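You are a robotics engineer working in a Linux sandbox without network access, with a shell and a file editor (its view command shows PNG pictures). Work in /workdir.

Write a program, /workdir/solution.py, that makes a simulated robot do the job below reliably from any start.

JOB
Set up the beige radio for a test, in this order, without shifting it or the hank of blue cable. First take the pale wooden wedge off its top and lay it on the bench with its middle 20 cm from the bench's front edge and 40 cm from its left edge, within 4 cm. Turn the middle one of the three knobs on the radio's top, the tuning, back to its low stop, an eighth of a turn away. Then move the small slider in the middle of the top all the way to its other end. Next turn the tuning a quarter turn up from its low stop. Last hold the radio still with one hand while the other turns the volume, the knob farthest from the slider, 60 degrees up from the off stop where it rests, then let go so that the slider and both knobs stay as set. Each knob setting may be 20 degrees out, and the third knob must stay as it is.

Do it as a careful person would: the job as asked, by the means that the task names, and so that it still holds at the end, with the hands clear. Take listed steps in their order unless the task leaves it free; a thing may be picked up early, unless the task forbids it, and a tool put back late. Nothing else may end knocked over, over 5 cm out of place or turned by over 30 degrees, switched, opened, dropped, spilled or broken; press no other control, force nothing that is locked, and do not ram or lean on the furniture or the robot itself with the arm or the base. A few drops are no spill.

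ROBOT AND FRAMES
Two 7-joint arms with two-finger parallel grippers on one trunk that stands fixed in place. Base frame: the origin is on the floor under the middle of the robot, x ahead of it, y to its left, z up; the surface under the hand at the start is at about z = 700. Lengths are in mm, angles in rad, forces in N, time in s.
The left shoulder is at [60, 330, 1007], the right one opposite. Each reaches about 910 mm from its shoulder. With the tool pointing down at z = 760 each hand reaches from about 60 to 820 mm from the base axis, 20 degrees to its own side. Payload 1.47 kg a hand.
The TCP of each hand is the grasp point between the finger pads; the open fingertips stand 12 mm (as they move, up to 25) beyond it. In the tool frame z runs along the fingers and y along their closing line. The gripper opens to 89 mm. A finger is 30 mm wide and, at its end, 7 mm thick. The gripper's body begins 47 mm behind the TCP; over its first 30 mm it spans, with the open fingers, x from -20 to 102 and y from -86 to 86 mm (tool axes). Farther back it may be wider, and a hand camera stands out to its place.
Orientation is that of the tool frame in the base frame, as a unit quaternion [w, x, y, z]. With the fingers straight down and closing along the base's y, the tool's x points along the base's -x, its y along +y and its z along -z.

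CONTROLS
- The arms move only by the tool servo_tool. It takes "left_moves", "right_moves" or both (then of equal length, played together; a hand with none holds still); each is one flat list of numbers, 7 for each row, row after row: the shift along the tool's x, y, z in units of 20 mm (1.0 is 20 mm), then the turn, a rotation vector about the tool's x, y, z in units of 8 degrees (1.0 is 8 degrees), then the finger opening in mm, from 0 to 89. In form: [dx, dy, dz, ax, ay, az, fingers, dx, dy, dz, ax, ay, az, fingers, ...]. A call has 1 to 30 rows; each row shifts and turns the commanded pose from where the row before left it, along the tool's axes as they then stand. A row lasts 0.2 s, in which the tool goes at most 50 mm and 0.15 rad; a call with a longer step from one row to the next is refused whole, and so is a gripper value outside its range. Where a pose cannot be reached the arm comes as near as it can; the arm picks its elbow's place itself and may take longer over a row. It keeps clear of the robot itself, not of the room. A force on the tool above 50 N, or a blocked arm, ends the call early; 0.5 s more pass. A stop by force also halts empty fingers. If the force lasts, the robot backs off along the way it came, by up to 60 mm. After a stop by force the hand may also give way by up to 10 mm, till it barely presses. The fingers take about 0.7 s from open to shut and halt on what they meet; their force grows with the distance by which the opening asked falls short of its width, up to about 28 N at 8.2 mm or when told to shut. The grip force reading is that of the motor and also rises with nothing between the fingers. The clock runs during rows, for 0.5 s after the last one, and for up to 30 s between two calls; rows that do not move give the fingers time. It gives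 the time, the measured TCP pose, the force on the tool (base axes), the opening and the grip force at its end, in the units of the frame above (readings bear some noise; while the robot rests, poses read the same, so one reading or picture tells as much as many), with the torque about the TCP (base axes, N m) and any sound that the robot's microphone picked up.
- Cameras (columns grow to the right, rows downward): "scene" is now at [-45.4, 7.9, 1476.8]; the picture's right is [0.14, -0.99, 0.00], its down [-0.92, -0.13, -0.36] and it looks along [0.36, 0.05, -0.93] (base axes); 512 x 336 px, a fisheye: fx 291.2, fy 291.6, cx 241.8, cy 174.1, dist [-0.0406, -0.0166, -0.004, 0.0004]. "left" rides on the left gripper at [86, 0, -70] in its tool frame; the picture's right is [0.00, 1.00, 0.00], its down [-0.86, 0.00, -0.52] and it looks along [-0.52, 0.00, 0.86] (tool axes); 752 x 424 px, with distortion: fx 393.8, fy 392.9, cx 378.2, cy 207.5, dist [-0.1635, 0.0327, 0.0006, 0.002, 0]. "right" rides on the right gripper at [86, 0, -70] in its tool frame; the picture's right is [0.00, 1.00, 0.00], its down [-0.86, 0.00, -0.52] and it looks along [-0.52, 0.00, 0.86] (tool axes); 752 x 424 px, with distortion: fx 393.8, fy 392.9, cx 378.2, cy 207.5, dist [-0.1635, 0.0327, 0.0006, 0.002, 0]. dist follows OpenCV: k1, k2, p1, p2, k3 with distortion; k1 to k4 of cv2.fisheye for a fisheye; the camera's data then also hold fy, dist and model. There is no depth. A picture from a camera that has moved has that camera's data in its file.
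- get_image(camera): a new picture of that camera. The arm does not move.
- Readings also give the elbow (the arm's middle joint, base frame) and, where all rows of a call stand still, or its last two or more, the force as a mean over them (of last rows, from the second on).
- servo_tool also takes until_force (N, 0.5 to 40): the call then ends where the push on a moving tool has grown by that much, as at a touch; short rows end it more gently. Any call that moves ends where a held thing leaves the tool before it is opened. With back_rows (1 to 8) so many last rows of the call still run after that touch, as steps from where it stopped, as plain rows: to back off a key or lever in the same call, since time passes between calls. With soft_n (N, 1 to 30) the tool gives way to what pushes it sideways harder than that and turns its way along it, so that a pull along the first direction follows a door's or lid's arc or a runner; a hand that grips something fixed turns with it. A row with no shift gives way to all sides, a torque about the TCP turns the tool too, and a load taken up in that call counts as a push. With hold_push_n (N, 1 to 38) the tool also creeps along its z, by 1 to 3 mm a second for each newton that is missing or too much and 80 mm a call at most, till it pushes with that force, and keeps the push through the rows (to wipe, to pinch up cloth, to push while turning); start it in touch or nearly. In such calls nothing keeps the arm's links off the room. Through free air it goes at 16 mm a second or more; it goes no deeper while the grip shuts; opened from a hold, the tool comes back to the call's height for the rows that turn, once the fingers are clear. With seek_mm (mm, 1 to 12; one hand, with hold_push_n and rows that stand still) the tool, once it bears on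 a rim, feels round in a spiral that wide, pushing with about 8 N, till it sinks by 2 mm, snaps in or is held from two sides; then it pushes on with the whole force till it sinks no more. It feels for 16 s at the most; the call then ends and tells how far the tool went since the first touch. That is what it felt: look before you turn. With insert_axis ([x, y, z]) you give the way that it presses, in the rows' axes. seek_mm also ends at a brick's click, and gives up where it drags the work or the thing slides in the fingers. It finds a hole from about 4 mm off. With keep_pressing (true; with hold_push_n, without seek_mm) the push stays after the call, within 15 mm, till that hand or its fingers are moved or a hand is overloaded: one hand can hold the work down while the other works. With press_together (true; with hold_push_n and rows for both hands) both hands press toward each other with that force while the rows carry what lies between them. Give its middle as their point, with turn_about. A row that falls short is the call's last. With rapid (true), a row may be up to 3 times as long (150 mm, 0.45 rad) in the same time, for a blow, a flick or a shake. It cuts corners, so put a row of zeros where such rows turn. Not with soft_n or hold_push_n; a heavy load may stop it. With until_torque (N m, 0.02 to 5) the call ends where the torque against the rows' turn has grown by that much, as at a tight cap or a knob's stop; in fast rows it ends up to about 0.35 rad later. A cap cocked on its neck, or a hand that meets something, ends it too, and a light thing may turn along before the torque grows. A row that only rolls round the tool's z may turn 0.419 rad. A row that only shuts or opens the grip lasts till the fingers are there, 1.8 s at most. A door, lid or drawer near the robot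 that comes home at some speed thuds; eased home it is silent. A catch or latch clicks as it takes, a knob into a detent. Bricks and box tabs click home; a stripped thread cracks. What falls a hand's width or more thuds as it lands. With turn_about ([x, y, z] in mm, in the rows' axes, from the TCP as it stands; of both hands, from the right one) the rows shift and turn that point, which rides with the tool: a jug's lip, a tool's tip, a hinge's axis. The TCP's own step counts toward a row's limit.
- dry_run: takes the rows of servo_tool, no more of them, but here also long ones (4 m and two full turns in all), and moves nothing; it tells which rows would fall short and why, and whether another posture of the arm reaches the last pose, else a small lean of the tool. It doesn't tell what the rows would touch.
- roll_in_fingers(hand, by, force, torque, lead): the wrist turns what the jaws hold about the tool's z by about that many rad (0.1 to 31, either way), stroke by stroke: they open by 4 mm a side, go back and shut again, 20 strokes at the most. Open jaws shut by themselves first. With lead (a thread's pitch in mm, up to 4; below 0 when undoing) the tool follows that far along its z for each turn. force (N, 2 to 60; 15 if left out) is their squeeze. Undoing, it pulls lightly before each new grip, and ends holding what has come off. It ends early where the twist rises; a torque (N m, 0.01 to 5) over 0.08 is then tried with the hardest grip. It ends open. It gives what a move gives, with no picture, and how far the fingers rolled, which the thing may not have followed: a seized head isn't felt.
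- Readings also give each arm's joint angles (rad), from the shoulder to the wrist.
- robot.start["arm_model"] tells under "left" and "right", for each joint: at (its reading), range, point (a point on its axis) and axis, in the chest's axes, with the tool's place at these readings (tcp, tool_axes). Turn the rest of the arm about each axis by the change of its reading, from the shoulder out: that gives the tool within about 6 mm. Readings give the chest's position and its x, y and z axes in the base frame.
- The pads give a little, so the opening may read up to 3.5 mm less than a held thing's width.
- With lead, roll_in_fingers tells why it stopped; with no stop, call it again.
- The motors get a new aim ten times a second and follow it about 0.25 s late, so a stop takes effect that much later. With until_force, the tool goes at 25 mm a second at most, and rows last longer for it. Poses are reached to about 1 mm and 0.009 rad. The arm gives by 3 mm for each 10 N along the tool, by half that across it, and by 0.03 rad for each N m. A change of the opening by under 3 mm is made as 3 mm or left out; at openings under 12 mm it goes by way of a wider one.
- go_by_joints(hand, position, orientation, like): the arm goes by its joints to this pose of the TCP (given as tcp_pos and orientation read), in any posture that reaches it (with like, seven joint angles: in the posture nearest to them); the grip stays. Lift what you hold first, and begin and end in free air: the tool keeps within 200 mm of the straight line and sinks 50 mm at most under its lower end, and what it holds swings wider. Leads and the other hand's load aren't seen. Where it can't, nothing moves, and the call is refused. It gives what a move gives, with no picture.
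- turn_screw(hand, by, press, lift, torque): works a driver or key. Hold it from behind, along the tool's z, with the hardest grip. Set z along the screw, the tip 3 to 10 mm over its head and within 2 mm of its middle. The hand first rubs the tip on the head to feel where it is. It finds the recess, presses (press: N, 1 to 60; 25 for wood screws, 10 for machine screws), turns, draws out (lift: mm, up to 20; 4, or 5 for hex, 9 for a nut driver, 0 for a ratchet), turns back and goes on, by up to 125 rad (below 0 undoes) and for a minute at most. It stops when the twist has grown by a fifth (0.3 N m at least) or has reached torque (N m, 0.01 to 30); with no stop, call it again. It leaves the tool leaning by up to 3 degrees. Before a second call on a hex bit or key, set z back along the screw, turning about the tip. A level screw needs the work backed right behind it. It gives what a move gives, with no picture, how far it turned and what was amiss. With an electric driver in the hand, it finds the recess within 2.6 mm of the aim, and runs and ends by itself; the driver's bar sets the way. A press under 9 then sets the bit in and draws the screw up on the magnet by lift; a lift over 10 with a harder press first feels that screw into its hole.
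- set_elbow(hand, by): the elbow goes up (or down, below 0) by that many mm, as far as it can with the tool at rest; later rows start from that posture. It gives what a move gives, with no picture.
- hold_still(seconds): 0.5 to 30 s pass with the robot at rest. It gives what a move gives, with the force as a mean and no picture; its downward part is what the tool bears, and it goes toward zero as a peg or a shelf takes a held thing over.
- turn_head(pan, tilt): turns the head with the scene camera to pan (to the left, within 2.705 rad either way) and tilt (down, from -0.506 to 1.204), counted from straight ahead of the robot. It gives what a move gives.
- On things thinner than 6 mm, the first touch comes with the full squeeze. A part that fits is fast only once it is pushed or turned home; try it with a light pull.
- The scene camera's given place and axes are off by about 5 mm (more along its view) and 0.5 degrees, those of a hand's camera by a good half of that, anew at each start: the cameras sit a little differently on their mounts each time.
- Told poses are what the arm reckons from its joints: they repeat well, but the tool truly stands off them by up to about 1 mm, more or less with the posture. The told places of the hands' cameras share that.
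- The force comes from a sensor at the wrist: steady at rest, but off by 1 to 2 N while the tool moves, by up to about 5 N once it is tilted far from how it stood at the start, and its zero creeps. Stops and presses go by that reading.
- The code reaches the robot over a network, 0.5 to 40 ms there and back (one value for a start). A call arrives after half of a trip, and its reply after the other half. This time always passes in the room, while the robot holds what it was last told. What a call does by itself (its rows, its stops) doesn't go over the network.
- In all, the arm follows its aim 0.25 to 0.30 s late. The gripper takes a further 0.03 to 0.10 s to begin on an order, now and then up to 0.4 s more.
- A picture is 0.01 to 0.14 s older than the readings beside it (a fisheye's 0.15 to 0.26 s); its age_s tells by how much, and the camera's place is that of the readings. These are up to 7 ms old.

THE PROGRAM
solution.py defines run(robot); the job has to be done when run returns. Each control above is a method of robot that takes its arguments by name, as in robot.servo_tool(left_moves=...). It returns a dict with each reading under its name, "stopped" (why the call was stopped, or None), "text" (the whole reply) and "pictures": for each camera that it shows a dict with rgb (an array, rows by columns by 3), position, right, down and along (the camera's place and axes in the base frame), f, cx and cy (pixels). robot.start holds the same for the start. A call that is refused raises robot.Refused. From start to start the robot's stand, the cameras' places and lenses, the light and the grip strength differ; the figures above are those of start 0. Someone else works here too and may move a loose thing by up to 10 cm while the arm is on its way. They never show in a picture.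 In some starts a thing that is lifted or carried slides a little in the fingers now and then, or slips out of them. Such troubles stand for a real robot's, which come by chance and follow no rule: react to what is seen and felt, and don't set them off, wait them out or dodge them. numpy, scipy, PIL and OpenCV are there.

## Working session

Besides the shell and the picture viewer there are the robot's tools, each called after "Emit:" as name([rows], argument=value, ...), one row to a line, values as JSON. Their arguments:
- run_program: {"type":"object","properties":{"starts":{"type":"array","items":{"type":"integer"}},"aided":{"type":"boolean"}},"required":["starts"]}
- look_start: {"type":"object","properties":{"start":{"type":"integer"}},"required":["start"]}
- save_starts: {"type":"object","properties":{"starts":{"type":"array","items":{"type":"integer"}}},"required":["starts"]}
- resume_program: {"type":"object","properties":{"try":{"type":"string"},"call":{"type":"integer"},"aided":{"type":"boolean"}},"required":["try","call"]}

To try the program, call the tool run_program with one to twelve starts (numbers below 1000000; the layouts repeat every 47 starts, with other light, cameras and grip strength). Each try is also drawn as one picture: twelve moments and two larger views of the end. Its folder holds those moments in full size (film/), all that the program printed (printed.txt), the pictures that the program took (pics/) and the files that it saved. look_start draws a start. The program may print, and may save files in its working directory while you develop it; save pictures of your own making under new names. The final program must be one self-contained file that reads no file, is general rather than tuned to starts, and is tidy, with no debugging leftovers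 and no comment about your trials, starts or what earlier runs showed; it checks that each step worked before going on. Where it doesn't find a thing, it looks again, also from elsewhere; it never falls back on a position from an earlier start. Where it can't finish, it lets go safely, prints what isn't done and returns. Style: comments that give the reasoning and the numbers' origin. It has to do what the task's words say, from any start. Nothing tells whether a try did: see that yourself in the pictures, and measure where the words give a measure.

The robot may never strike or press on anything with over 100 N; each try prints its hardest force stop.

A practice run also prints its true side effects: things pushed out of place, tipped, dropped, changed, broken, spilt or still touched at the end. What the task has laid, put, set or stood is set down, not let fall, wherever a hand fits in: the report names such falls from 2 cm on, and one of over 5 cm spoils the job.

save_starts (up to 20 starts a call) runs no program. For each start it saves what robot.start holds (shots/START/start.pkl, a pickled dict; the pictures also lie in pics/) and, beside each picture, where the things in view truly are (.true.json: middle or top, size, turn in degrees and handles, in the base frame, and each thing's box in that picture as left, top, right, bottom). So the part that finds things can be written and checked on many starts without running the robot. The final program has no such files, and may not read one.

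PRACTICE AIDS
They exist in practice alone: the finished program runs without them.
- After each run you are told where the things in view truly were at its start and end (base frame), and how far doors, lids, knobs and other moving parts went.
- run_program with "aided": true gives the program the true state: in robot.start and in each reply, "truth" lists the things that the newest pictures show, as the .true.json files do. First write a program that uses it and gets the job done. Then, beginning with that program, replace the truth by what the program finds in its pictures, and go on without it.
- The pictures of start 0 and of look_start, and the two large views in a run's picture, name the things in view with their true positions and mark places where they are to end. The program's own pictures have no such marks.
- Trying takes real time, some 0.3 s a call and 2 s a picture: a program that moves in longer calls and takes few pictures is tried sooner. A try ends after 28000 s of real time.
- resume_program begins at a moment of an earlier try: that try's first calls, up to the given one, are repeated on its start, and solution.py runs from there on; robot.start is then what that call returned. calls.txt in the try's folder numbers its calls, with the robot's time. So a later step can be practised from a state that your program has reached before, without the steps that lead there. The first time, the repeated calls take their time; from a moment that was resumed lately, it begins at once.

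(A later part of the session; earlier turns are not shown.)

Emit:
run_program(starts=[101,202,303,404,505,606,707,808,909,1010,1111,1212])

```text
start 101: the program ran to its end; ended at 274 s after 159 calls; force stops 0; side effects: none; picture: runs/019_start101/film.png
truly, at the start (base frame, mm): pale wooden wedge middle [716.0, 50.0, 806.0], turned -90.0 degrees; repair bench top top [665.0, -152.0, 700.0], turned -90.0 degrees; radio tuning knob middle [691.0, -67.0, 806.0], turned to 45.0 degrees (shut 0.0, open 270.0); radio mode slider middle [690.0, -5.0, 803.0], slid to 0.0 (shut 0.0, open 12.0); portable radio middle [715.0, -4.0, 756.0], turned -90.0 degrees; radio volume knob middle [691.0, -90.0, 806.0], turned to 0.0 degrees (shut 0.0, open 270.0); new four-inch woofer middle [660.0, 250.0, 724.0], turned -90.0 degrees
truly, at the end (base frame, mm): pale wooden wedge middle [508.0, 69.0, 706.0], turned -64.0 degrees; repair bench top top [665.0, -152.0, 700.0], turned -90.0 degrees; radio tuning knob middle [691.0, -67.0, 806.0], turned to 90.3 degrees (shut 0.0, open 270.0); radio mode slider middle [690.0, -17.0, 803.0], slid to 12.0 (shut 0.0, open 12.0); portable radio middle [715.0, -4.0, 756.0], turned -90.0 degrees; radio volume knob middle [690.0, -90.0, 806.0], turned to 60.4 degrees (shut 0.0, open 270.0); new four-inch woofer middle [660.0, 250.0, 724.0], turned -90.0 degrees; woofer screw middle [625.0, 380.0, 706.0], turned -14.0 degrees; woofer screw middle [645.0, 370.0, 706.0], turned 76.0 degrees; screw dish middle [640.0, 385.0, 710.0], turned -90.0 degrees; radio tone knob middle [691.0, -44.0, 806.0], turned to 0.0 degrees (shut 0.0, open 270.0); woofer screw middle [634.0, 402.0, 706.0], turned 124.0 degrees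; woofer screw middle [657.0, 391.0, 706.0], turned 34.0 degrees; insulating tape middle [780.0, 320.0, 709.0], turned -90.0 degrees; sanding block middle [800.0, 405.0, 715.0], turned 0.0 degrees; blue cable hank middle [782.0, 56.0, 762.0], turned -90.0 degrees
truly, parts that move: radio tuning knob turns from 0 (shut) to 270 (open) degrees: 45 at the start, -0 to 90.3 on the way, 90.3 at the end; radio mode slider slides from 0 (shut) to 12 (open) mm: 0 at the start, 0 to 12 on the way, 12 at the end; radio volume knob turns from 0 (shut) to 270 (open) degrees: 0 at the start, 0 to 60.4 on the way, 60.4 at the end; radio tone knob turns from 0 (shut) to 270 (open) degrees: 0 at the start, 0 to 0 on the way, 0 at the end; left bench drawer slides from 0 (shut) to 280 (open) mm: 0 at the start, 0 to 0 on the way, 0 at the end
Tuning 91, volume 60, third knob moved by 1 degrees; slider 0.0 mm from its end.
The radio is set up.

start 202: the program ran to its end; ended at 269 s after 162 calls; force stops 0; side effects: none; picture: runs/019_start202/film.png
truly, at the start (base frame, mm): pale wooden wedge middle [766.0, 50.0, 806.0], turned -90.0 degrees; repair bench top top [715.0, -152.0, 700.0], turned -90.0 degrees; radio tuning knob middle [741.0, -67.0, 806.0], turned to 45.0 degrees (shut 0.0, open 270.0); radio mode slider middle [740.0, -5.0, 803.0], slid to 0.0 (shut 0.0, open 12.0); portable radio middle [765.0, -5.0, 756.0], turned -90.0 degrees; radio volume knob middle [741.0, -90.0, 806.0], turned to 0.0 degrees (shut 0.0, open 270.0); radio tone knob middle [741.0, -44.0, 806.0], turned to 0.0 degrees (shut 0.0, open 270.0)
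truly, at the end (base frame, mm): pale wooden wedge middle [565.0, 69.0, 706.0], turned -63.0 degrees; repair bench top top [715.0, -152.0, 700.0], turned -90.0 degrees; radio tuning knob middle [741.0, -68.0, 806.0], turned to 89.4 degrees (shut 0.0, open 270.0); radio mode slider middle [740.0, -18.0, 803.0], slid to 12.0 (shut 0.0, open 12.0); portable radio middle [765.0, -5.0, 756.0], turned -90.0 degrees; radio volume knob middle [741.0, -91.0, 806.0], turned to 56.3 degrees (shut 0.0, open 270.0); new four-inch woofer middle [710.0, 250.0, 724.0], turned -90.0 degrees; radio tone knob middle [741.0, -45.0, 806.0], turned to 0.0 degrees (shut 0.0, open 270.0); woofer screw middle [675.0, 379.0, 706.0], turned -14.0 degrees; woofer screw middle [696.0, 370.0, 706.0], turned 76.0 degrees; screw dish middle [690.0, 385.0, 710.0], turned -90.0 degrees; woofer screw middle [684.0, 402.0, 706.0], turned 124.0 degrees; woofer screw middle [707.0, 391.0, 706.0], turned 34.0 degrees; insulating tape middle [830.0, 320.0, 709.0], turned -90.0 degrees; blue cable hank middle [832.0, 56.0, 762.0], turned -90.0 degrees; sanding block middle [850.0, 405.0, 715.0], turned 0.0 degrees
truly, parts that move: radio tuning knob turns from 0 (shut) to 270 (open) degrees: 45 at the start, 0 to 89.4 on the way, 89.4 at the end; radio mode slider slides from 0 (shut) to 12 (open) mm: 0 at the start, 0 to 12 on the way, 12 at the end; radio volume knob turns from 0 (shut) to 270 (open) degrees: 0 at the start, 0 to 56.3 on the way, 56.3 at the end; radio tone knob turns from 0 (shut) to 270 (open) degrees: 0 at the start, 0 to 0 on the way, 0 at the end; left bench drawer slides from 0 (shut) to 280 (open) mm: 0 at the start, 0 to 0 on the way, 0 at the end
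Tuning 90, volume 57, third knob moved by -1 degrees; slider 0.0 mm from its end.
The radio is set up.

start 303: the program ran to its end; ended at 270 s after 165 calls; force stops 0; side effects: none; picture: runs/019_start303/film.png
truly, at the start (base frame, mm): pale wooden wedge middle [766.0, 0.0, 806.0], turned -90.0 degrees; repair bench top top [715.0, -202.0, 700.0], turned -90.0 degrees; radio tuning knob middle [741.0, -117.0, 806.0], turned to 45.0 degrees (shut 0.0, open 270.0); radio mode slider middle [740.0, -55.0, 803.0], slid to 0.0 (shut 0.0, open 12.0); portable radio middle [765.0, -55.0, 756.0], turned -90.0 degrees; radio volume knob middle [741.0, -140.0, 806.0], turned to 0.0 degrees (shut 0.0, open 270.0)
truly, at the end (base frame, mm): pale wooden wedge middle [563.0, 21.0, 706.0], turned -62.0 degrees; repair bench top top [715.0, -202.0, 700.0], turned -90.0 degrees; radio tuning knob middle [741.0, -117.0, 806.0], turned to 89.7 degrees (shut 0.0, open 270.0); radio mode slider middle [740.0, -67.0, 803.0], slid to 12.0 (shut 0.0, open 12.0); portable radio middle [765.0, -55.0, 756.0], turned -90.0 degrees; radio volume knob middle [741.0, -140.0, 806.0], turned to 60.2 degrees (shut 0.0, open 270.0); new four-inch woofer middle [710.0, 200.0, 724.0], turned -90.0 degrees; woofer screw middle [675.0, 329.0, 706.0], turned -14.0 degrees; woofer screw middle [696.0, 320.0, 706.0], turned 76.0 degrees; radio tone knob middle [741.0, -94.0, 806.0], turned to 0.0 degrees (shut 0.0, open 270.0); screw dish middle [690.0, 335.0, 710.0], turned -90.0 degrees; woofer screw middle [684.0, 352.0, 706.0], turned 124.0 degrees; woofer screw middle [707.0, 341.0, 706.0], turned 34.0 degrees; insulating tape middle [830.0, 270.0, 709.0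], turned -90.0 degrees; blue cable hank middle [832.0, 6.0, 762.0], turned -90.0 degrees; sanding block middle [850.0, 355.0, 715.0], turned 0.0 degrees
truly, parts that move: radio tuning knob turns from 0 (shut) to 270 (open) degrees: 45 at the start, 0 to 89.7 on the way, 89.7 at the end; radio mode slider slides from 0 (shut) to 12 (open) mm: 0 at the start, 0 to 12 on the way, 12 at the end; radio volume knob turns from 0 (shut) to 270 (open) degrees: 0 at the start, 0 to 60.2 on the way, 60.2 at the end; radio tone knob turns from 0 (shut) to 270 (open) degrees: 0 at the start, 0 to 0 on the way, 0 at the end; left bench drawer slides from 0 (shut) to 280 (open) mm: 0 at the start, 0 to 0 on the way, 0 at the end
Tuning 89, volume 61, third knob moved by 1 degrees; slider 0.0 mm from its end.
The radio is set up.

start 404: the program ran to its end; ended at 261 s after 163 calls; force stops 0; side effects: none; picture: runs/019_start404/film.png
truly, at the start (base frame, mm): pale wooden wedge middle [816.0, 50.0, 806.0], turned -90.0 degrees; repair bench top top [765.0, -152.0, 700.0], turned -90.0 degrees; radio tuning knob middle [791.0, -67.0, 806.0], turned to 45.0 degrees (shut 0.0, open 270.0); radio mode slider middle [790.0, -5.0, 803.0], slid to 0.0 (shut 0.0, open 12.0); portable radio middle [815.0, -5.0, 756.0], turned -90.0 degrees; radio volume knob middle [791.0, -90.0, 806.0], turned to 0.0 degrees (shut 0.0, open 270.0)
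truly, at the end (base frame, mm): pale wooden wedge middle [614.0, 71.0, 706.0], turned -63.0 degrees; repair bench top top [765.0, -152.0, 700.0], turned -90.0 degrees; radio tuning knob middle [790.0, -67.0, 806.0], turned to 90.3 degrees (shut 0.0, open 270.0); radio mode slider middle [790.0, -17.0, 803.0], slid to 12.0 (shut 0.0, open 12.0); portable radio middle [815.0, -5.0, 756.0], turned -90.0 degrees; radio volume knob middle [790.0, -90.0, 806.0], turned to 61.6 degrees (shut 0.0, open 270.0); new four-inch woofer middle [760.0, 250.0, 724.0], turned -90.0 degrees; woofer screw middle [725.0, 379.0, 706.0], turned -14.0 degrees; woofer screw middle [746.0, 370.0, 706.0], turned 76.0 degrees; radio tone knob middle [790.0, -44.0, 806.0], turned to 0.0 degrees (shut 0.0, open 270.0); screw dish middle [740.0, 385.0, 710.0], turned -90.0 degrees; woofer screw middle [734.0, 402.0, 706.0], turned 124.0 degrees; woofer screw middle [757.0, 391.0, 706.0], turned 34.0 degrees; insulating tape middle [880.0, 320.0, 709.0], turned -90.0 degrees; blue cable hank middle [882.0, 56.0, 762.0], turned -90.0 degrees; sanding block middle [900.0, 405.0, 715.0], turned 0.0 degrees
truly, parts that move: radio tuning knob turns from 0 (shut) to 270 (open) degrees: 45 at the start, -0 to 90.3 on the way, 90.3 at the end; radio mode slider slides from 0 (shut) to 12 (open) mm: 0 at the start, 0 to 12 on the way, 12 at the end; radio volume knob turns from 0 (shut) to 270 (open) degrees: 0 at the start, 0 to 61.6 on the way, 61.6 at the end; radio tone knob turns from 0 (shut) to 270 (open) degrees: 0 at the start, 0 to 0 on the way, 0 at the end; left bench drawer slides from 0 (shut) to 280 (open) mm: 0 at the start, 0 to 0 on the way, 0 at the end; right bench drawer slides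 from 0 (shut) to 280 (open) mm: 0 at the start, 0 to 0 on the way, 0 at the end
Tuning 90, volume 63, third knob moved by -2 degrees; slider 0.0 mm from its end.
The radio is set up.

start 505: the program ran to its end; ended at 260 s after 161 calls; force stops 0; side effects: none; picture: runs/019_start505/film.png
truly, at the start (base frame, mm): pale wooden wedge middle [816.0, 50.0, 806.0], turned -90.0 degrees; repair bench top top [765.0, -152.0, 700.0], turned -90.0 degrees; radio tuning knob middle [791.0, -67.0, 806.0], turned to 45.0 degrees (shut 0.0, open 270.0); portable radio middle [815.0, -5.0, 756.0], turned -90.0 degrees; radio volume knob middle [791.0, -90.0, 806.0], turned to 0.0 degrees (shut 0.0, open 270.0)
truly, at the end (base frame, mm): pale wooden wedge middle [613.0, 68.0, 706.0], turned -63.0 degrees; repair bench top top [765.0, -152.0, 700.0], turned -90.0 degrees; radio tuning knob middle [791.0, -67.0, 806.0], turned to 89.9 degrees (shut 0.0, open 270.0); radio mode slider middle [790.0, -17.0, 803.0], slid to 12.0 (shut 0.0, open 12.0); portable radio middle [815.0, -5.0, 756.0], turned -90.0 degrees; radio volume knob middle [790.0, -90.0, 806.0], turned to 60.4 degrees (shut 0.0, open 270.0); new four-inch woofer middle [760.0, 250.0, 724.0], turned -90.0 degrees; woofer screw middle [725.0, 379.0, 706.0], turned -14.0 degrees; woofer screw middle [746.0, 370.0, 706.0], turned 76.0 degrees; screw dish middle [740.0, 385.0, 710.0], turned -90.0 degrees; radio tone knob middle [791.0, -44.0, 806.0], turned to 0.0 degrees (shut 0.0, open 270.0); woofer screw middle [734.0, 402.0, 706.0], turned 124.0 degrees; woofer screw middle [757.0, 391.0, 706.0], turned 34.0 degrees; insulating tape middle [880.0, 320.0, 709.0], turned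 -90.0 degrees; blue cable hank middle [882.0, 56.0, 762.0], turned -90.0 degrees; sanding block middle [900.0, 405.0, 715.0], turned 0.0 degrees
truly, parts that move: radio tuning knob turns from 0 (shut) to 270 (open) degrees: 45 at the start, -0 to 89.9 on the way, 89.9 at the end; radio volume knob turns from 0 (shut) to 270 (open) degrees: 0 at the start, 0 to 60.4 on the way, 60.4 at the end; radio tone knob turns from 0 (shut) to 270 (open) degrees: 0 at the start, 0 to 0 on the way, 0 at the end; radio mode slider slides from 0 (shut) to 12 (open) mm: 0 at the start, 0 to 12 on the way, 12 at the end; left bench drawer slides from 0 (shut) to 280 (open) mm: 0 at the start, 0 to 0 on the way, 0 at the end; right bench drawer slides from 0 (shut) to 280 (open) mm: 0 at the start, 0 to 0 on the way, 0 at the end
Tuning 90, volume 61, third knob moved by 0 degrees; slider 0.0 mm from its end.
The radio is set up.

start 606: the program ran to its end; ended at 277 s after 167 calls; force stops 0; side effects: none; picture: runs/019_start606/film.png
truly, at the start (base frame, mm): pale wooden wedge middle [766.0, 50.0, 806.0], turned -90.0 degrees; repair bench top top [715.0, -152.0, 700.0], turned -90.0 degrees; radio tuning knob middle [741.0, -67.0, 806.0], turned to 45.0 degrees (shut 0.0, open 270.0); radio mode slider middle [740.0, -5.0, 803.0], slid to 0.0 (shut 0.0, open 12.0); portable radio middle [765.0, -4.0, 756.0], turned -90.0 degrees; radio volume knob middle [741.0, -90.0, 806.0], turned to 0.0 degrees (shut 0.0, open 270.0)
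truly, at the end (base frame, mm): pale wooden wedge middle [561.0, 63.0, 706.0], turned -63.0 degrees; repair bench top top [715.0, -152.0, 700.0], turned -90.0 degrees; radio tuning knob middle [742.0, -67.0, 806.0], turned to 90.1 degrees (shut 0.0, open 270.0); radio mode slider middle [741.0, -17.0, 803.0], slid to 12.0 (shut 0.0, open 12.0); portable radio middle [766.0, -5.0, 756.0], turned -90.0 degrees; radio volume knob middle [742.0, -90.0, 806.0], turned to 58.6 degrees (shut 0.0, open 270.0); new four-inch woofer middle [710.0, 250.0, 724.0], turned -90.0 degrees; woofer screw middle [675.0, 380.0, 706.0], turned -14.0 degrees; radio tone knob middle [742.0, -44.0, 806.0], turned to 0.0 degrees (shut 0.0, open 270.0); woofer screw middle [695.0, 370.0, 706.0], turned 76.0 degrees; screw dish middle [690.0, 385.0, 710.0], turned -90.0 degrees; woofer screw middle [684.0, 402.0, 706.0], turned 124.0 degrees; woofer screw middle [707.0, 391.0, 706.0], turned 34.0 degrees; insulating tape middle [830.0, 320.0, 709.0], turned -90.0 degrees; blue cable hank middle [833.0, 56.0, 762.0], turned -90.0 degrees; sanding block middle [850.0, 405.0, 715.0], turned 0.0 degrees
truly, parts that move: radio tuning knob turns from 0 (shut) to 270 (open) degrees: 45 at the start, 0 to 90.1 on the way, 90.1 at the end; radio mode slider slides from 0 (shut) to 12 (open) mm: 0 at the start, 0 to 12 on the way, 12 at the end; radio volume knob turns from 0 (shut) to 270 (open) degrees: 0 at the start, 0 to 58.6 on the way, 58.6 at the end; radio tone knob turns from 0 (shut) to 270 (open) degrees: 0 at the start, 0 to 0 on the way, 0 at the end; left bench drawer slides from 0 (shut) to 280 (open) mm: 0 at the start, 0 to 0 on the way, 0 at the end; right bench drawer slides from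 0 (shut) to 280 (open) mm: 0 at the start, 0 to 0 on the way, 0 at the end
Tuning 89, volume 58, third knob moved by 1 degrees; slider 0.0 mm from its end.
The radio is set up.

start 707: the program ran to its end; ended at 263 s after 157 calls; force stops 0; side effects: none; picture: runs/019_start707/film.png
truly, at the start (base frame, mm): pale wooden wedge middle [716.0, 50.0, 806.0], turned -90.0 degrees; repair bench top top [665.0, -152.0, 700.0], turned -90.0 degrees; radio tuning knob middle [691.0, -67.0, 806.0], turned to 45.0 degrees (shut 0.0, open 270.0); radio mode slider middle [690.0, -5.0, 803.0], slid to 0.0 (shut 0.0, open 12.0); portable radio middle [715.0, -4.0, 756.0], turned -90.0 degrees; radio volume knob middle [691.0, -90.0, 806.0], turned to 0.0 degrees (shut 0.0, open 270.0)
truly, at the end (base frame, mm): pale wooden wedge middle [511.0, 69.0, 706.0], turned -64.0 degrees; repair bench top top [665.0, -152.0, 700.0], turned -90.0 degrees; radio tuning knob middle [689.0, -67.0, 806.0], turned to 92.6 degrees (shut 0.0, open 270.0); radio mode slider middle [689.0, -17.0, 803.0], slid to 12.0 (shut 0.0, open 12.0); portable radio middle [714.0, -4.0, 756.0], turned -90.0 degrees; radio volume knob middle [689.0, -90.0, 806.0], turned to 59.5 degrees (shut 0.0, open 270.0); new four-inch woofer middle [660.0, 250.0, 724.0], turned -90.0 degrees; woofer screw middle [625.0, 380.0, 706.0], turned -14.0 degrees; woofer screw middle [645.0, 370.0, 706.0], turned 76.0 degrees; radio tone knob middle [690.0, -44.0, 806.0], turned to 0.0 degrees (shut 0.0, open 270.0); screw dish middle [640.0, 385.0, 710.0], turned -90.0 degrees; woofer screw middle [634.0, 402.0, 706.0], turned 124.0 degrees; woofer screw middle [657.0, 391.0, 706.0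], turned 34.0 degrees; insulating tape middle [780.0, 320.0, 709.0], turned -90.0 degrees; blue cable hank middle [782.0, 56.0, 762.0], turned -90.0 degrees; sanding block middle [800.0, 405.0, 715.0], turned 0.0 degrees
truly, parts that move: radio tuning knob turns from 0 (shut) to 270 (open) degrees: 45 at the start, 0 to 92.6 on the way, 92.6 at the end; radio mode slider slides from 0 (shut) to 12 (open) mm: 0 at the start, 0 to 12 on the way, 12 at the end; radio volume knob turns from 0 (shut) to 270 (open) degrees: 0 at the start, 0 to 59.5 on the way, 59.5 at the end; radio tone knob turns from 0 (shut) to 270 (open) degrees: 0 at the start, 0 to 0 on the way, 0 at the end; left bench drawer slides from 0 (shut) to 280 (open) mm: 0 at the start, 0 to 0 on the way, 0 at the end; right bench drawer slides from 0 (shut) to 280 (open) mm: 0 at the start, 0 to 0 on the way, 0 at the end
Tuning 94, volume 59, third knob moved by 1 degrees; slider 0.0 mm from its end.
The radio is set up.

start 808: the program ran to its end; ended at 268 s after 160 calls; force stops 0; side effects: none; picture: runs/019_start808/film.png
truly, at the start (base frame, mm): pale wooden wedge middle [766.0, 50.0, 806.0], turned -90.0 degrees; repair bench top top [715.0, -152.0, 700.0], turned -90.0 degrees; radio tuning knob middle [741.0, -67.0, 806.0], turned to 45.0 degrees (shut 0.0, open 270.0); radio mode slider middle [740.0, -5.0, 803.0], slid to 0.0 (shut 0.0, open 12.0); portable radio middle [765.0, -5.0, 756.0], turned -90.0 degrees; radio volume knob middle [741.0, -90.0, 806.0], turned to 0.0 degrees (shut 0.0, open 270.0); radio tone knob middle [741.0, -44.0, 806.0], turned to 0.0 degrees (shut 0.0, open 270.0); amplifier board middle [756.0, -203.0, 766.0],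 turned -90.0 degrees
truly, at the end (base frame, mm): pale wooden wedge middle [561.0, 68.0, 706.0], turned -64.0 degrees; repair bench top top [715.0, -152.0, 700.0], turned -90.0 degrees; radio tuning knob middle [741.0, -67.0, 806.0], turned to 88.5 degrees (shut 0.0, open 270.0); radio mode slider middle [740.0, -17.0, 803.0], slid to 12.0 (shut 0.0, open 12.0); portable radio middle [765.0, -5.0, 756.0], turned -90.0 degrees; radio volume knob middle [741.0, -90.0, 806.0], turned to 61.4 degrees (shut 0.0, open 270.0); new four-inch woofer middle [710.0, 250.0, 724.0], turned -90.0 degrees; woofer screw middle [675.0, 379.0, 706.0], turned -14.0 degrees; woofer screw middle [696.0, 370.0, 706.0], turned 76.0 degrees; radio tone knob middle [741.0, -44.0, 806.0], turned to 0.0 degrees (shut 0.0, open 270.0); screw dish middle [690.0, 385.0, 710.0], turned -90.0 degrees; woofer screw middle [684.0, 402.0, 706.0], turned 124.0 degrees; woofer screw middle [707.0, 391.0, 706.0], turned 34.0 degrees; insulating tape middle [830.0, 320.0, 709.0], turned -90.0 degrees; blue cable hank middle [832.0, 56.0, 762.0], turned -90.0 degrees; sanding block middle [850.0, 405.0, 715.0], turned 0.0 degrees
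truly, parts that move: radio tuning knob turns from 0 (shut) to 270 (open) degrees: 45 at the start, 0 to 88.5 on the way, 88.5 at the end; radio mode slider slides from 0 (shut) to 12 (open) mm: 0 at the start, 0 to 12 on the way, 12 at the end; radio volume knob turns from 0 (shut) to 270 (open) degrees: 0 at the start, 0 to 61.4 on the way, 61.4 at the end; radio tone knob turns from 0 (shut) to 270 (open) degrees: 0 at the start, 0 to 0 on the way, 0 at the end; left bench drawer slides from 0 (shut) to 280 (open) mm: 0 at the start, 0 to 0 on the way, 0 at the end
Tuning 90, volume 61, third knob moved by -0 degrees; slider 0.0 mm from its end.
The radio is set up.

start 909: the program ran to its end; ended at 269 s after 161 calls; force stops 0; side effects: none; picture: runs/019_start909/film.png
truly, at the start (base frame, mm): pale wooden wedge middle [766.0, 0.0, 806.0], turned -90.0 degrees; repair bench top top [715.0, -202.0, 700.0], turned -90.0 degrees; radio tuning knob middle [741.0, -117.0, 806.0], turned to 45.0 degrees (shut 0.0, open 270.0); radio mode slider middle [740.0, -55.0, 803.0], slid to 0.0 (shut 0.0, open 12.0); portable radio middle [765.0, -55.0, 756.0], turned -90.0 degrees; radio volume knob middle [741.0, -140.0, 806.0], turned to 0.0 degrees (shut 0.0, open 270.0)
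truly, at the end (base frame, mm): pale wooden wedge middle [567.0, 15.0, 706.0], turned -63.0 degrees; repair bench top top [715.0, -202.0, 700.0], turned -90.0 degrees; radio tuning knob middle [742.0, -117.0, 806.0], turned to 89.8 degrees (shut 0.0, open 270.0); radio mode slider middle [741.0, -67.0, 803.0], slid to 12.0 (shut 0.0, open 12.0); portable radio middle [766.0, -55.0, 756.0], turned -90.0 degrees; radio volume knob middle [742.0, -140.0, 806.0], turned to 60.5 degrees (shut 0.0, open 270.0); new four-inch woofer middle [710.0, 200.0, 724.0], turned -90.0 degrees; woofer screw middle [675.0, 329.0, 706.0], turned -14.0 degrees; radio tone knob middle [742.0, -94.0, 806.0], turned to 0.0 degrees (shut 0.0, open 270.0); woofer screw middle [696.0, 320.0, 706.0], turned 76.0 degrees; screw dish middle [690.0, 335.0, 710.0], turned -90.0 degrees; woofer screw middle [684.0, 352.0, 706.0], turned 124.0 degrees; woofer screw middle [707.0, 341.0, 706.0], turned 34.0 degrees; insulating tape middle [830.0, 270.0, 709.0], turned -90.0 degrees; blue cable hank middle [833.0, 6.0, 762.0], turned -90.0 degrees; sanding block middle [850.0, 355.0, 715.0], turned 0.0 degrees
truly, parts that move: radio tuning knob turns from 0 (shut) to 270 (open) degrees: 45 at the start, -0 to 89.8 on the way, 89.8 at the end; radio mode slider slides from 0 (shut) to 12 (open) mm: 0 at the start, 0 to 12 on the way, 12 at the end; radio volume knob turns from 0 (shut) to 270 (open) degrees: 0 at the start, 0 to 60.5 on the way, 60.5 at the end; radio tone knob turns from 0 (shut) to 270 (open) degrees: 0 at the start, 0 to 0 on the way, 0 at the end; left bench drawer slides from 0 (shut) to 280 (open) mm: 0 at the start, 0 to 0 on the way, 0 at the end; right bench drawer slides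 from 0 (shut) to 280 (open) mm: 0 at the start, 0 to 0 on the way, 0 at the end
Tuning 90, volume 61, third knob moved by 0 degrees; slider 0.0 mm from its end.
The radio is set up.

start 1010: the program ran to its end; ended at 265 s after 162 calls; force stops 0; side effects: none; picture: runs/019_start1010/film.png
truly, at the start (base frame, mm): pale wooden wedge middle [816.0, 50.0, 806.0], turned -90.0 degrees; repair bench top top [765.0, -152.0, 700.0], turned -90.0 degrees; radio tuning knob middle [791.0, -67.0, 806.0], turned to 45.0 degrees (shut 0.0, open 270.0); radio mode slider middle [790.0, -5.0, 803.0], slid to 0.0 (shut 0.0, open 12.0); portable radio middle [815.0, -5.0, 756.0], turned -90.0 degrees; radio volume knob middle [791.0, -90.0, 806.0], turned to 0.0 degrees (shut 0.0, open 270.0)
truly, at the end (base frame, mm): pale wooden wedge middle [610.0, 72.0, 706.0], turned -63.0 degrees; repair bench top top [765.0, -152.0, 700.0], turned -90.0 degrees; radio tuning knob middle [792.0, -67.0, 806.0], turned to 91.7 degrees (shut 0.0, open 270.0); radio mode slider middle [790.0, -17.0, 803.0], slid to 12.0 (shut 0.0, open 12.0); portable radio middle [816.0, -5.0, 756.0], turned -90.0 degrees; radio volume knob middle [792.0, -90.0, 806.0], turned to 60.0 degrees (shut 0.0, open 270.0); new four-inch woofer middle [760.0, 250.0, 724.0], turned -90.0 degrees; woofer screw middle [725.0, 379.0, 706.0], turned -14.0 degrees; woofer screw middle [746.0, 370.0, 706.0], turned 76.0 degrees; screw dish middle [740.0, 385.0, 710.0], turned -90.0 degrees; radio tone knob middle [791.0, -44.0, 806.0], turned to 0.0 degrees (shut 0.0, open 270.0); woofer screw middle [734.0, 402.0, 706.0], turned 124.0 degrees; woofer screw middle [757.0, 391.0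, 706.0], turned 34.0 degrees; insulating tape middle [880.0, 320.0, 709.0], turned -90.0 degrees; blue cable hank middle [883.0, 56.0, 762.0], turned -90.0 degrees; sanding block middle [900.0, 405.0, 715.0], turned 0.0 degrees
truly, parts that move: radio tuning knob turns from 0 (shut) to 270 (open) degrees: 45 at the start, 0 to 91.7 on the way, 91.7 at the end; radio mode slider slides from 0 (shut) to 12 (open) mm: 0 at the start, 0 to 12 on the way, 12 at the end; radio volume knob turns from 0 (shut) to 270 (open) degrees: 0 at the start, 0 to 60 on the way, 60 at the end; radio tone knob turns from 0 (shut) to 270 (open) degrees: 0 at the start, 0 to 0 on the way, 0 at the end; left bench drawer slides from 0 (shut) to 280 (open) mm: 0 at the start, 0 to 0 on the way, 0 at the end; right bench drawer slides from 0 (shut) to 280 (open) mm: 0 at the start, 0 to 0 on the way, 0 at the end
Tuning 92, volume 60, third knob moved by -0 degrees; slider 0.0 mm from its end.
The radio is set up.

start 1111: the program ran to its end; ended at 266 s after 161 calls; force stops 0; side effects: none; picture: runs/019_start1111/film.png
truly, at the start (base frame, mm): pale wooden wedge middle [716.0, 50.0, 806.0], turned -90.0 degrees; repair bench top top [665.0, -152.0, 700.0], turned -90.0 degrees; radio tuning knob middle [691.0, -67.0, 806.0], turned to 45.0 degrees (shut 0.0, open 270.0); radio mode slider middle [690.0, -5.0, 803.0], slid to 0.0 (shut 0.0, open 12.0); portable radio middle [715.0, -5.0, 756.0], turned -90.0 degrees; radio volume knob middle [691.0, -90.0, 806.0], turned to 0.0 degrees (shut 0.0, open 270.0)
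truly, at the end (base frame, mm): pale wooden wedge middle [513.0, 68.0, 706.0], turned -62.0 degrees; repair bench top top [665.0, -152.0, 700.0], turned -90.0 degrees; radio tuning knob middle [691.0, -67.0, 806.0], turned to 89.1 degrees (shut 0.0, open 270.0); radio mode slider middle [690.0, -17.0, 803.0], slid to 12.0 (shut 0.0, open 12.0); portable radio middle [715.0, -5.0, 756.0], turned -90.0 degrees; radio volume knob middle [691.0, -90.0, 806.0], turned to 58.8 degrees (shut 0.0, open 270.0); new four-inch woofer middle [660.0, 250.0, 724.0], turned -90.0 degrees; woofer screw middle [625.0, 379.0, 706.0], turned -14.0 degrees; radio tone knob middle [691.0, -44.0, 806.0], turned to 0.0 degrees (shut 0.0, open 270.0); woofer screw middle [646.0, 370.0, 706.0], turned 76.0 degrees; screw dish middle [640.0, 385.0, 710.0], turned -90.0 degrees; woofer screw middle [634.0, 402.0, 706.0], turned 124.0 degrees; woofer screw middle [657.0, 391.0, 706.0], turned 34.0 degrees; insulating tape middle [780.0, 320.0, 709.0], turned -90.0 degrees; blue cable hank middle [782.0, 56.0, 762.0], turned -90.0 degrees; sanding block middle [800.0, 405.0, 715.0], turned 0.0 degrees
truly, parts that move: radio tuning knob turns from 0 (shut) to 270 (open) degrees: 45 at the start, -0 to 89.1 on the way, 89.1 at the end; radio mode slider slides from 0 (shut) to 12 (open) mm: 0 at the start, 0 to 12 on the way, 12 at the end; radio volume knob turns from 0 (shut) to 270 (open) degrees: 0 at the start, 0 to 58.8 on the way, 58.8 at the end; radio tone knob turns from 0 (shut) to 270 (open) degrees: 0 at the start, 0 to 0 on the way, 0 at the end; left bench drawer slides from 0 (shut) to 280 (open) mm: 0 at the start, 0 to 0 on the way, 0 at the end; right bench drawer slides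 from 0 (shut) to 280 (open) mm: 0 at the start, 0 to 0 on the way, 0 at the end
Tuning 87, volume 58, third knob moved by 0 degrees; slider 0.0 mm from its end.
The radio is set up.

start 1212: the program ran to its end; ended at 262 s after 159 calls; force stops 0; side effects: none; picture: runs/019_start1212/film.png
truly, at the start (base frame, mm): pale wooden wedge middle [816.0, 50.0, 806.0], turned -90.0 degrees; repair bench top top [765.0, -152.0, 700.0], turned -90.0 degrees; radio tuning knob middle [791.0, -67.0, 806.0], turned to 45.0 degrees (shut 0.0, open 270.0); radio mode slider middle [790.0, -5.0, 803.0], slid to 0.0 (shut 0.0, open 12.0); portable radio middle [815.0, -5.0, 756.0], turned -90.0 degrees; radio volume knob middle [791.0, -90.0, 806.0], turned to 0.0 degrees (shut 0.0, open 270.0)
truly, at the end (base frame, mm): pale wooden wedge middle [612.0, 67.0, 706.0], turned -65.0 degrees; repair bench top top [765.0, -152.0, 700.0], turned -90.0 degrees; radio tuning knob middle [793.0, -68.0, 806.0], turned to 92.9 degrees (shut 0.0, open 270.0); radio mode slider middle [792.0, -18.0, 803.0], slid to 12.0 (shut 0.0, open 12.0); portable radio middle [817.0, -5.0, 756.0], turned -89.0 degrees; radio volume knob middle [793.0, -91.0, 806.0], turned to 61.4 degrees (shut 0.0, open 270.0); new four-inch woofer middle [760.0, 250.0, 724.0], turned -90.0 degrees; woofer screw middle [725.0, 379.0, 706.0], turned -14.0 degrees; woofer screw middle [746.0, 370.0, 706.0], turned 76.0 degrees; radio tone knob middle [793.0, -45.0, 806.0], turned to 0.0 degrees (shut 0.0, open 270.0); screw dish middle [740.0, 385.0, 710.0], turned -90.0 degrees; woofer screw middle [734.0, 402.0, 706.0], turned 124.0 degrees; woofer screw middle [757.0, 391.0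, 706.0], turned 34.0 degrees; insulating tape middle [880.0, 320.0, 709.0], turned -90.0 degrees; blue cable hank middle [883.0, 56.0, 762.0], turned -90.0 degrees; sanding block middle [900.0, 405.0, 715.0], turned 0.0 degrees
truly, parts that move: radio tuning knob turns from 0 (shut) to 270 (open) degrees: 45 at the start, 0 to 92.9 on the way, 92.9 at the end; radio mode slider slides from 0 (shut) to 12 (open) mm: 0 at the start, 0 to 12 on the way, 12 at the end; radio volume knob turns from 0 (shut) to 270 (open) degrees: 0 at the start, 0 to 61.4 on the way, 61.4 at the end; radio tone knob turns from 0 (shut) to 270 (open) degrees: 0 at the start, 0 to 0 on the way, 0 at the end; left bench drawer slides from 0 (shut) to 280 (open) mm: 0 at the start, 0 to 0 on the way, 0 at the end; right bench drawer slides from 0 (shut) to 280 (open) mm: 0 at the start, 0 to 0 on the way, 0 at the end
Tuning 93, volume 63, third knob moved by 0 degrees; slider 0.0 mm from its end.
The radio is set up.
```

View /workdir/runs/019_start1212/film.png

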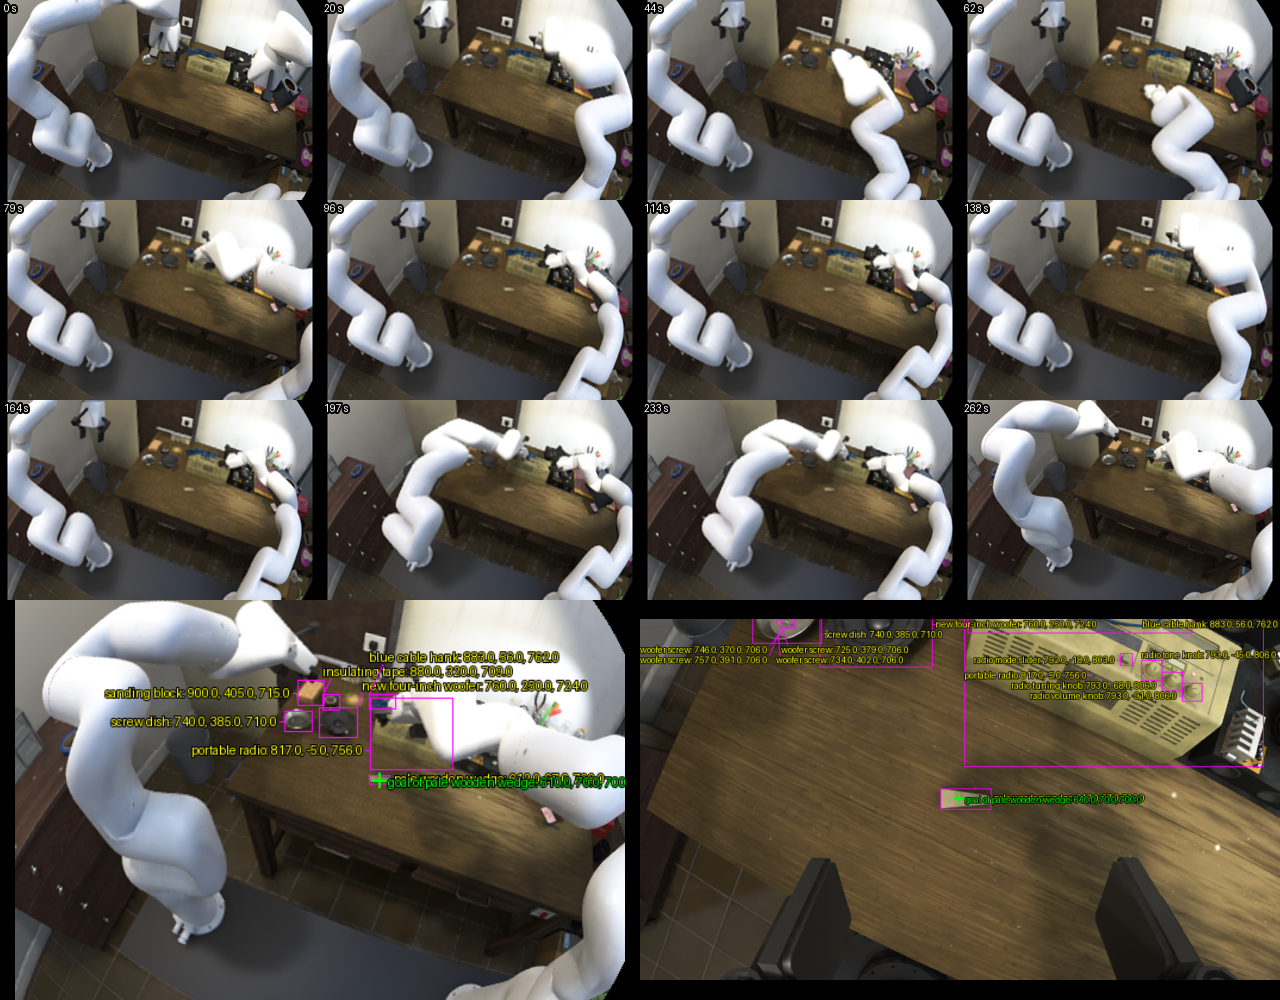

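```bash
cd /workdir; ls runs/019_start1212/pics | tail -12 | tr '\n' ' '; grep -l "Looking again\|Stopped" runs/019*/printed.txt; cmp main.py solution.py && echo same; grep -n "open(\|pickle\|truth\|imwrite\|start[0-9]" solution.py
```

```text
136_right.json 136_right.png 138_right.json 138_right.png 159_right.json 159_right.png 179_right.json 179_right.png 186_right.json 186_right.png 188_right.json 188_right.png same
```

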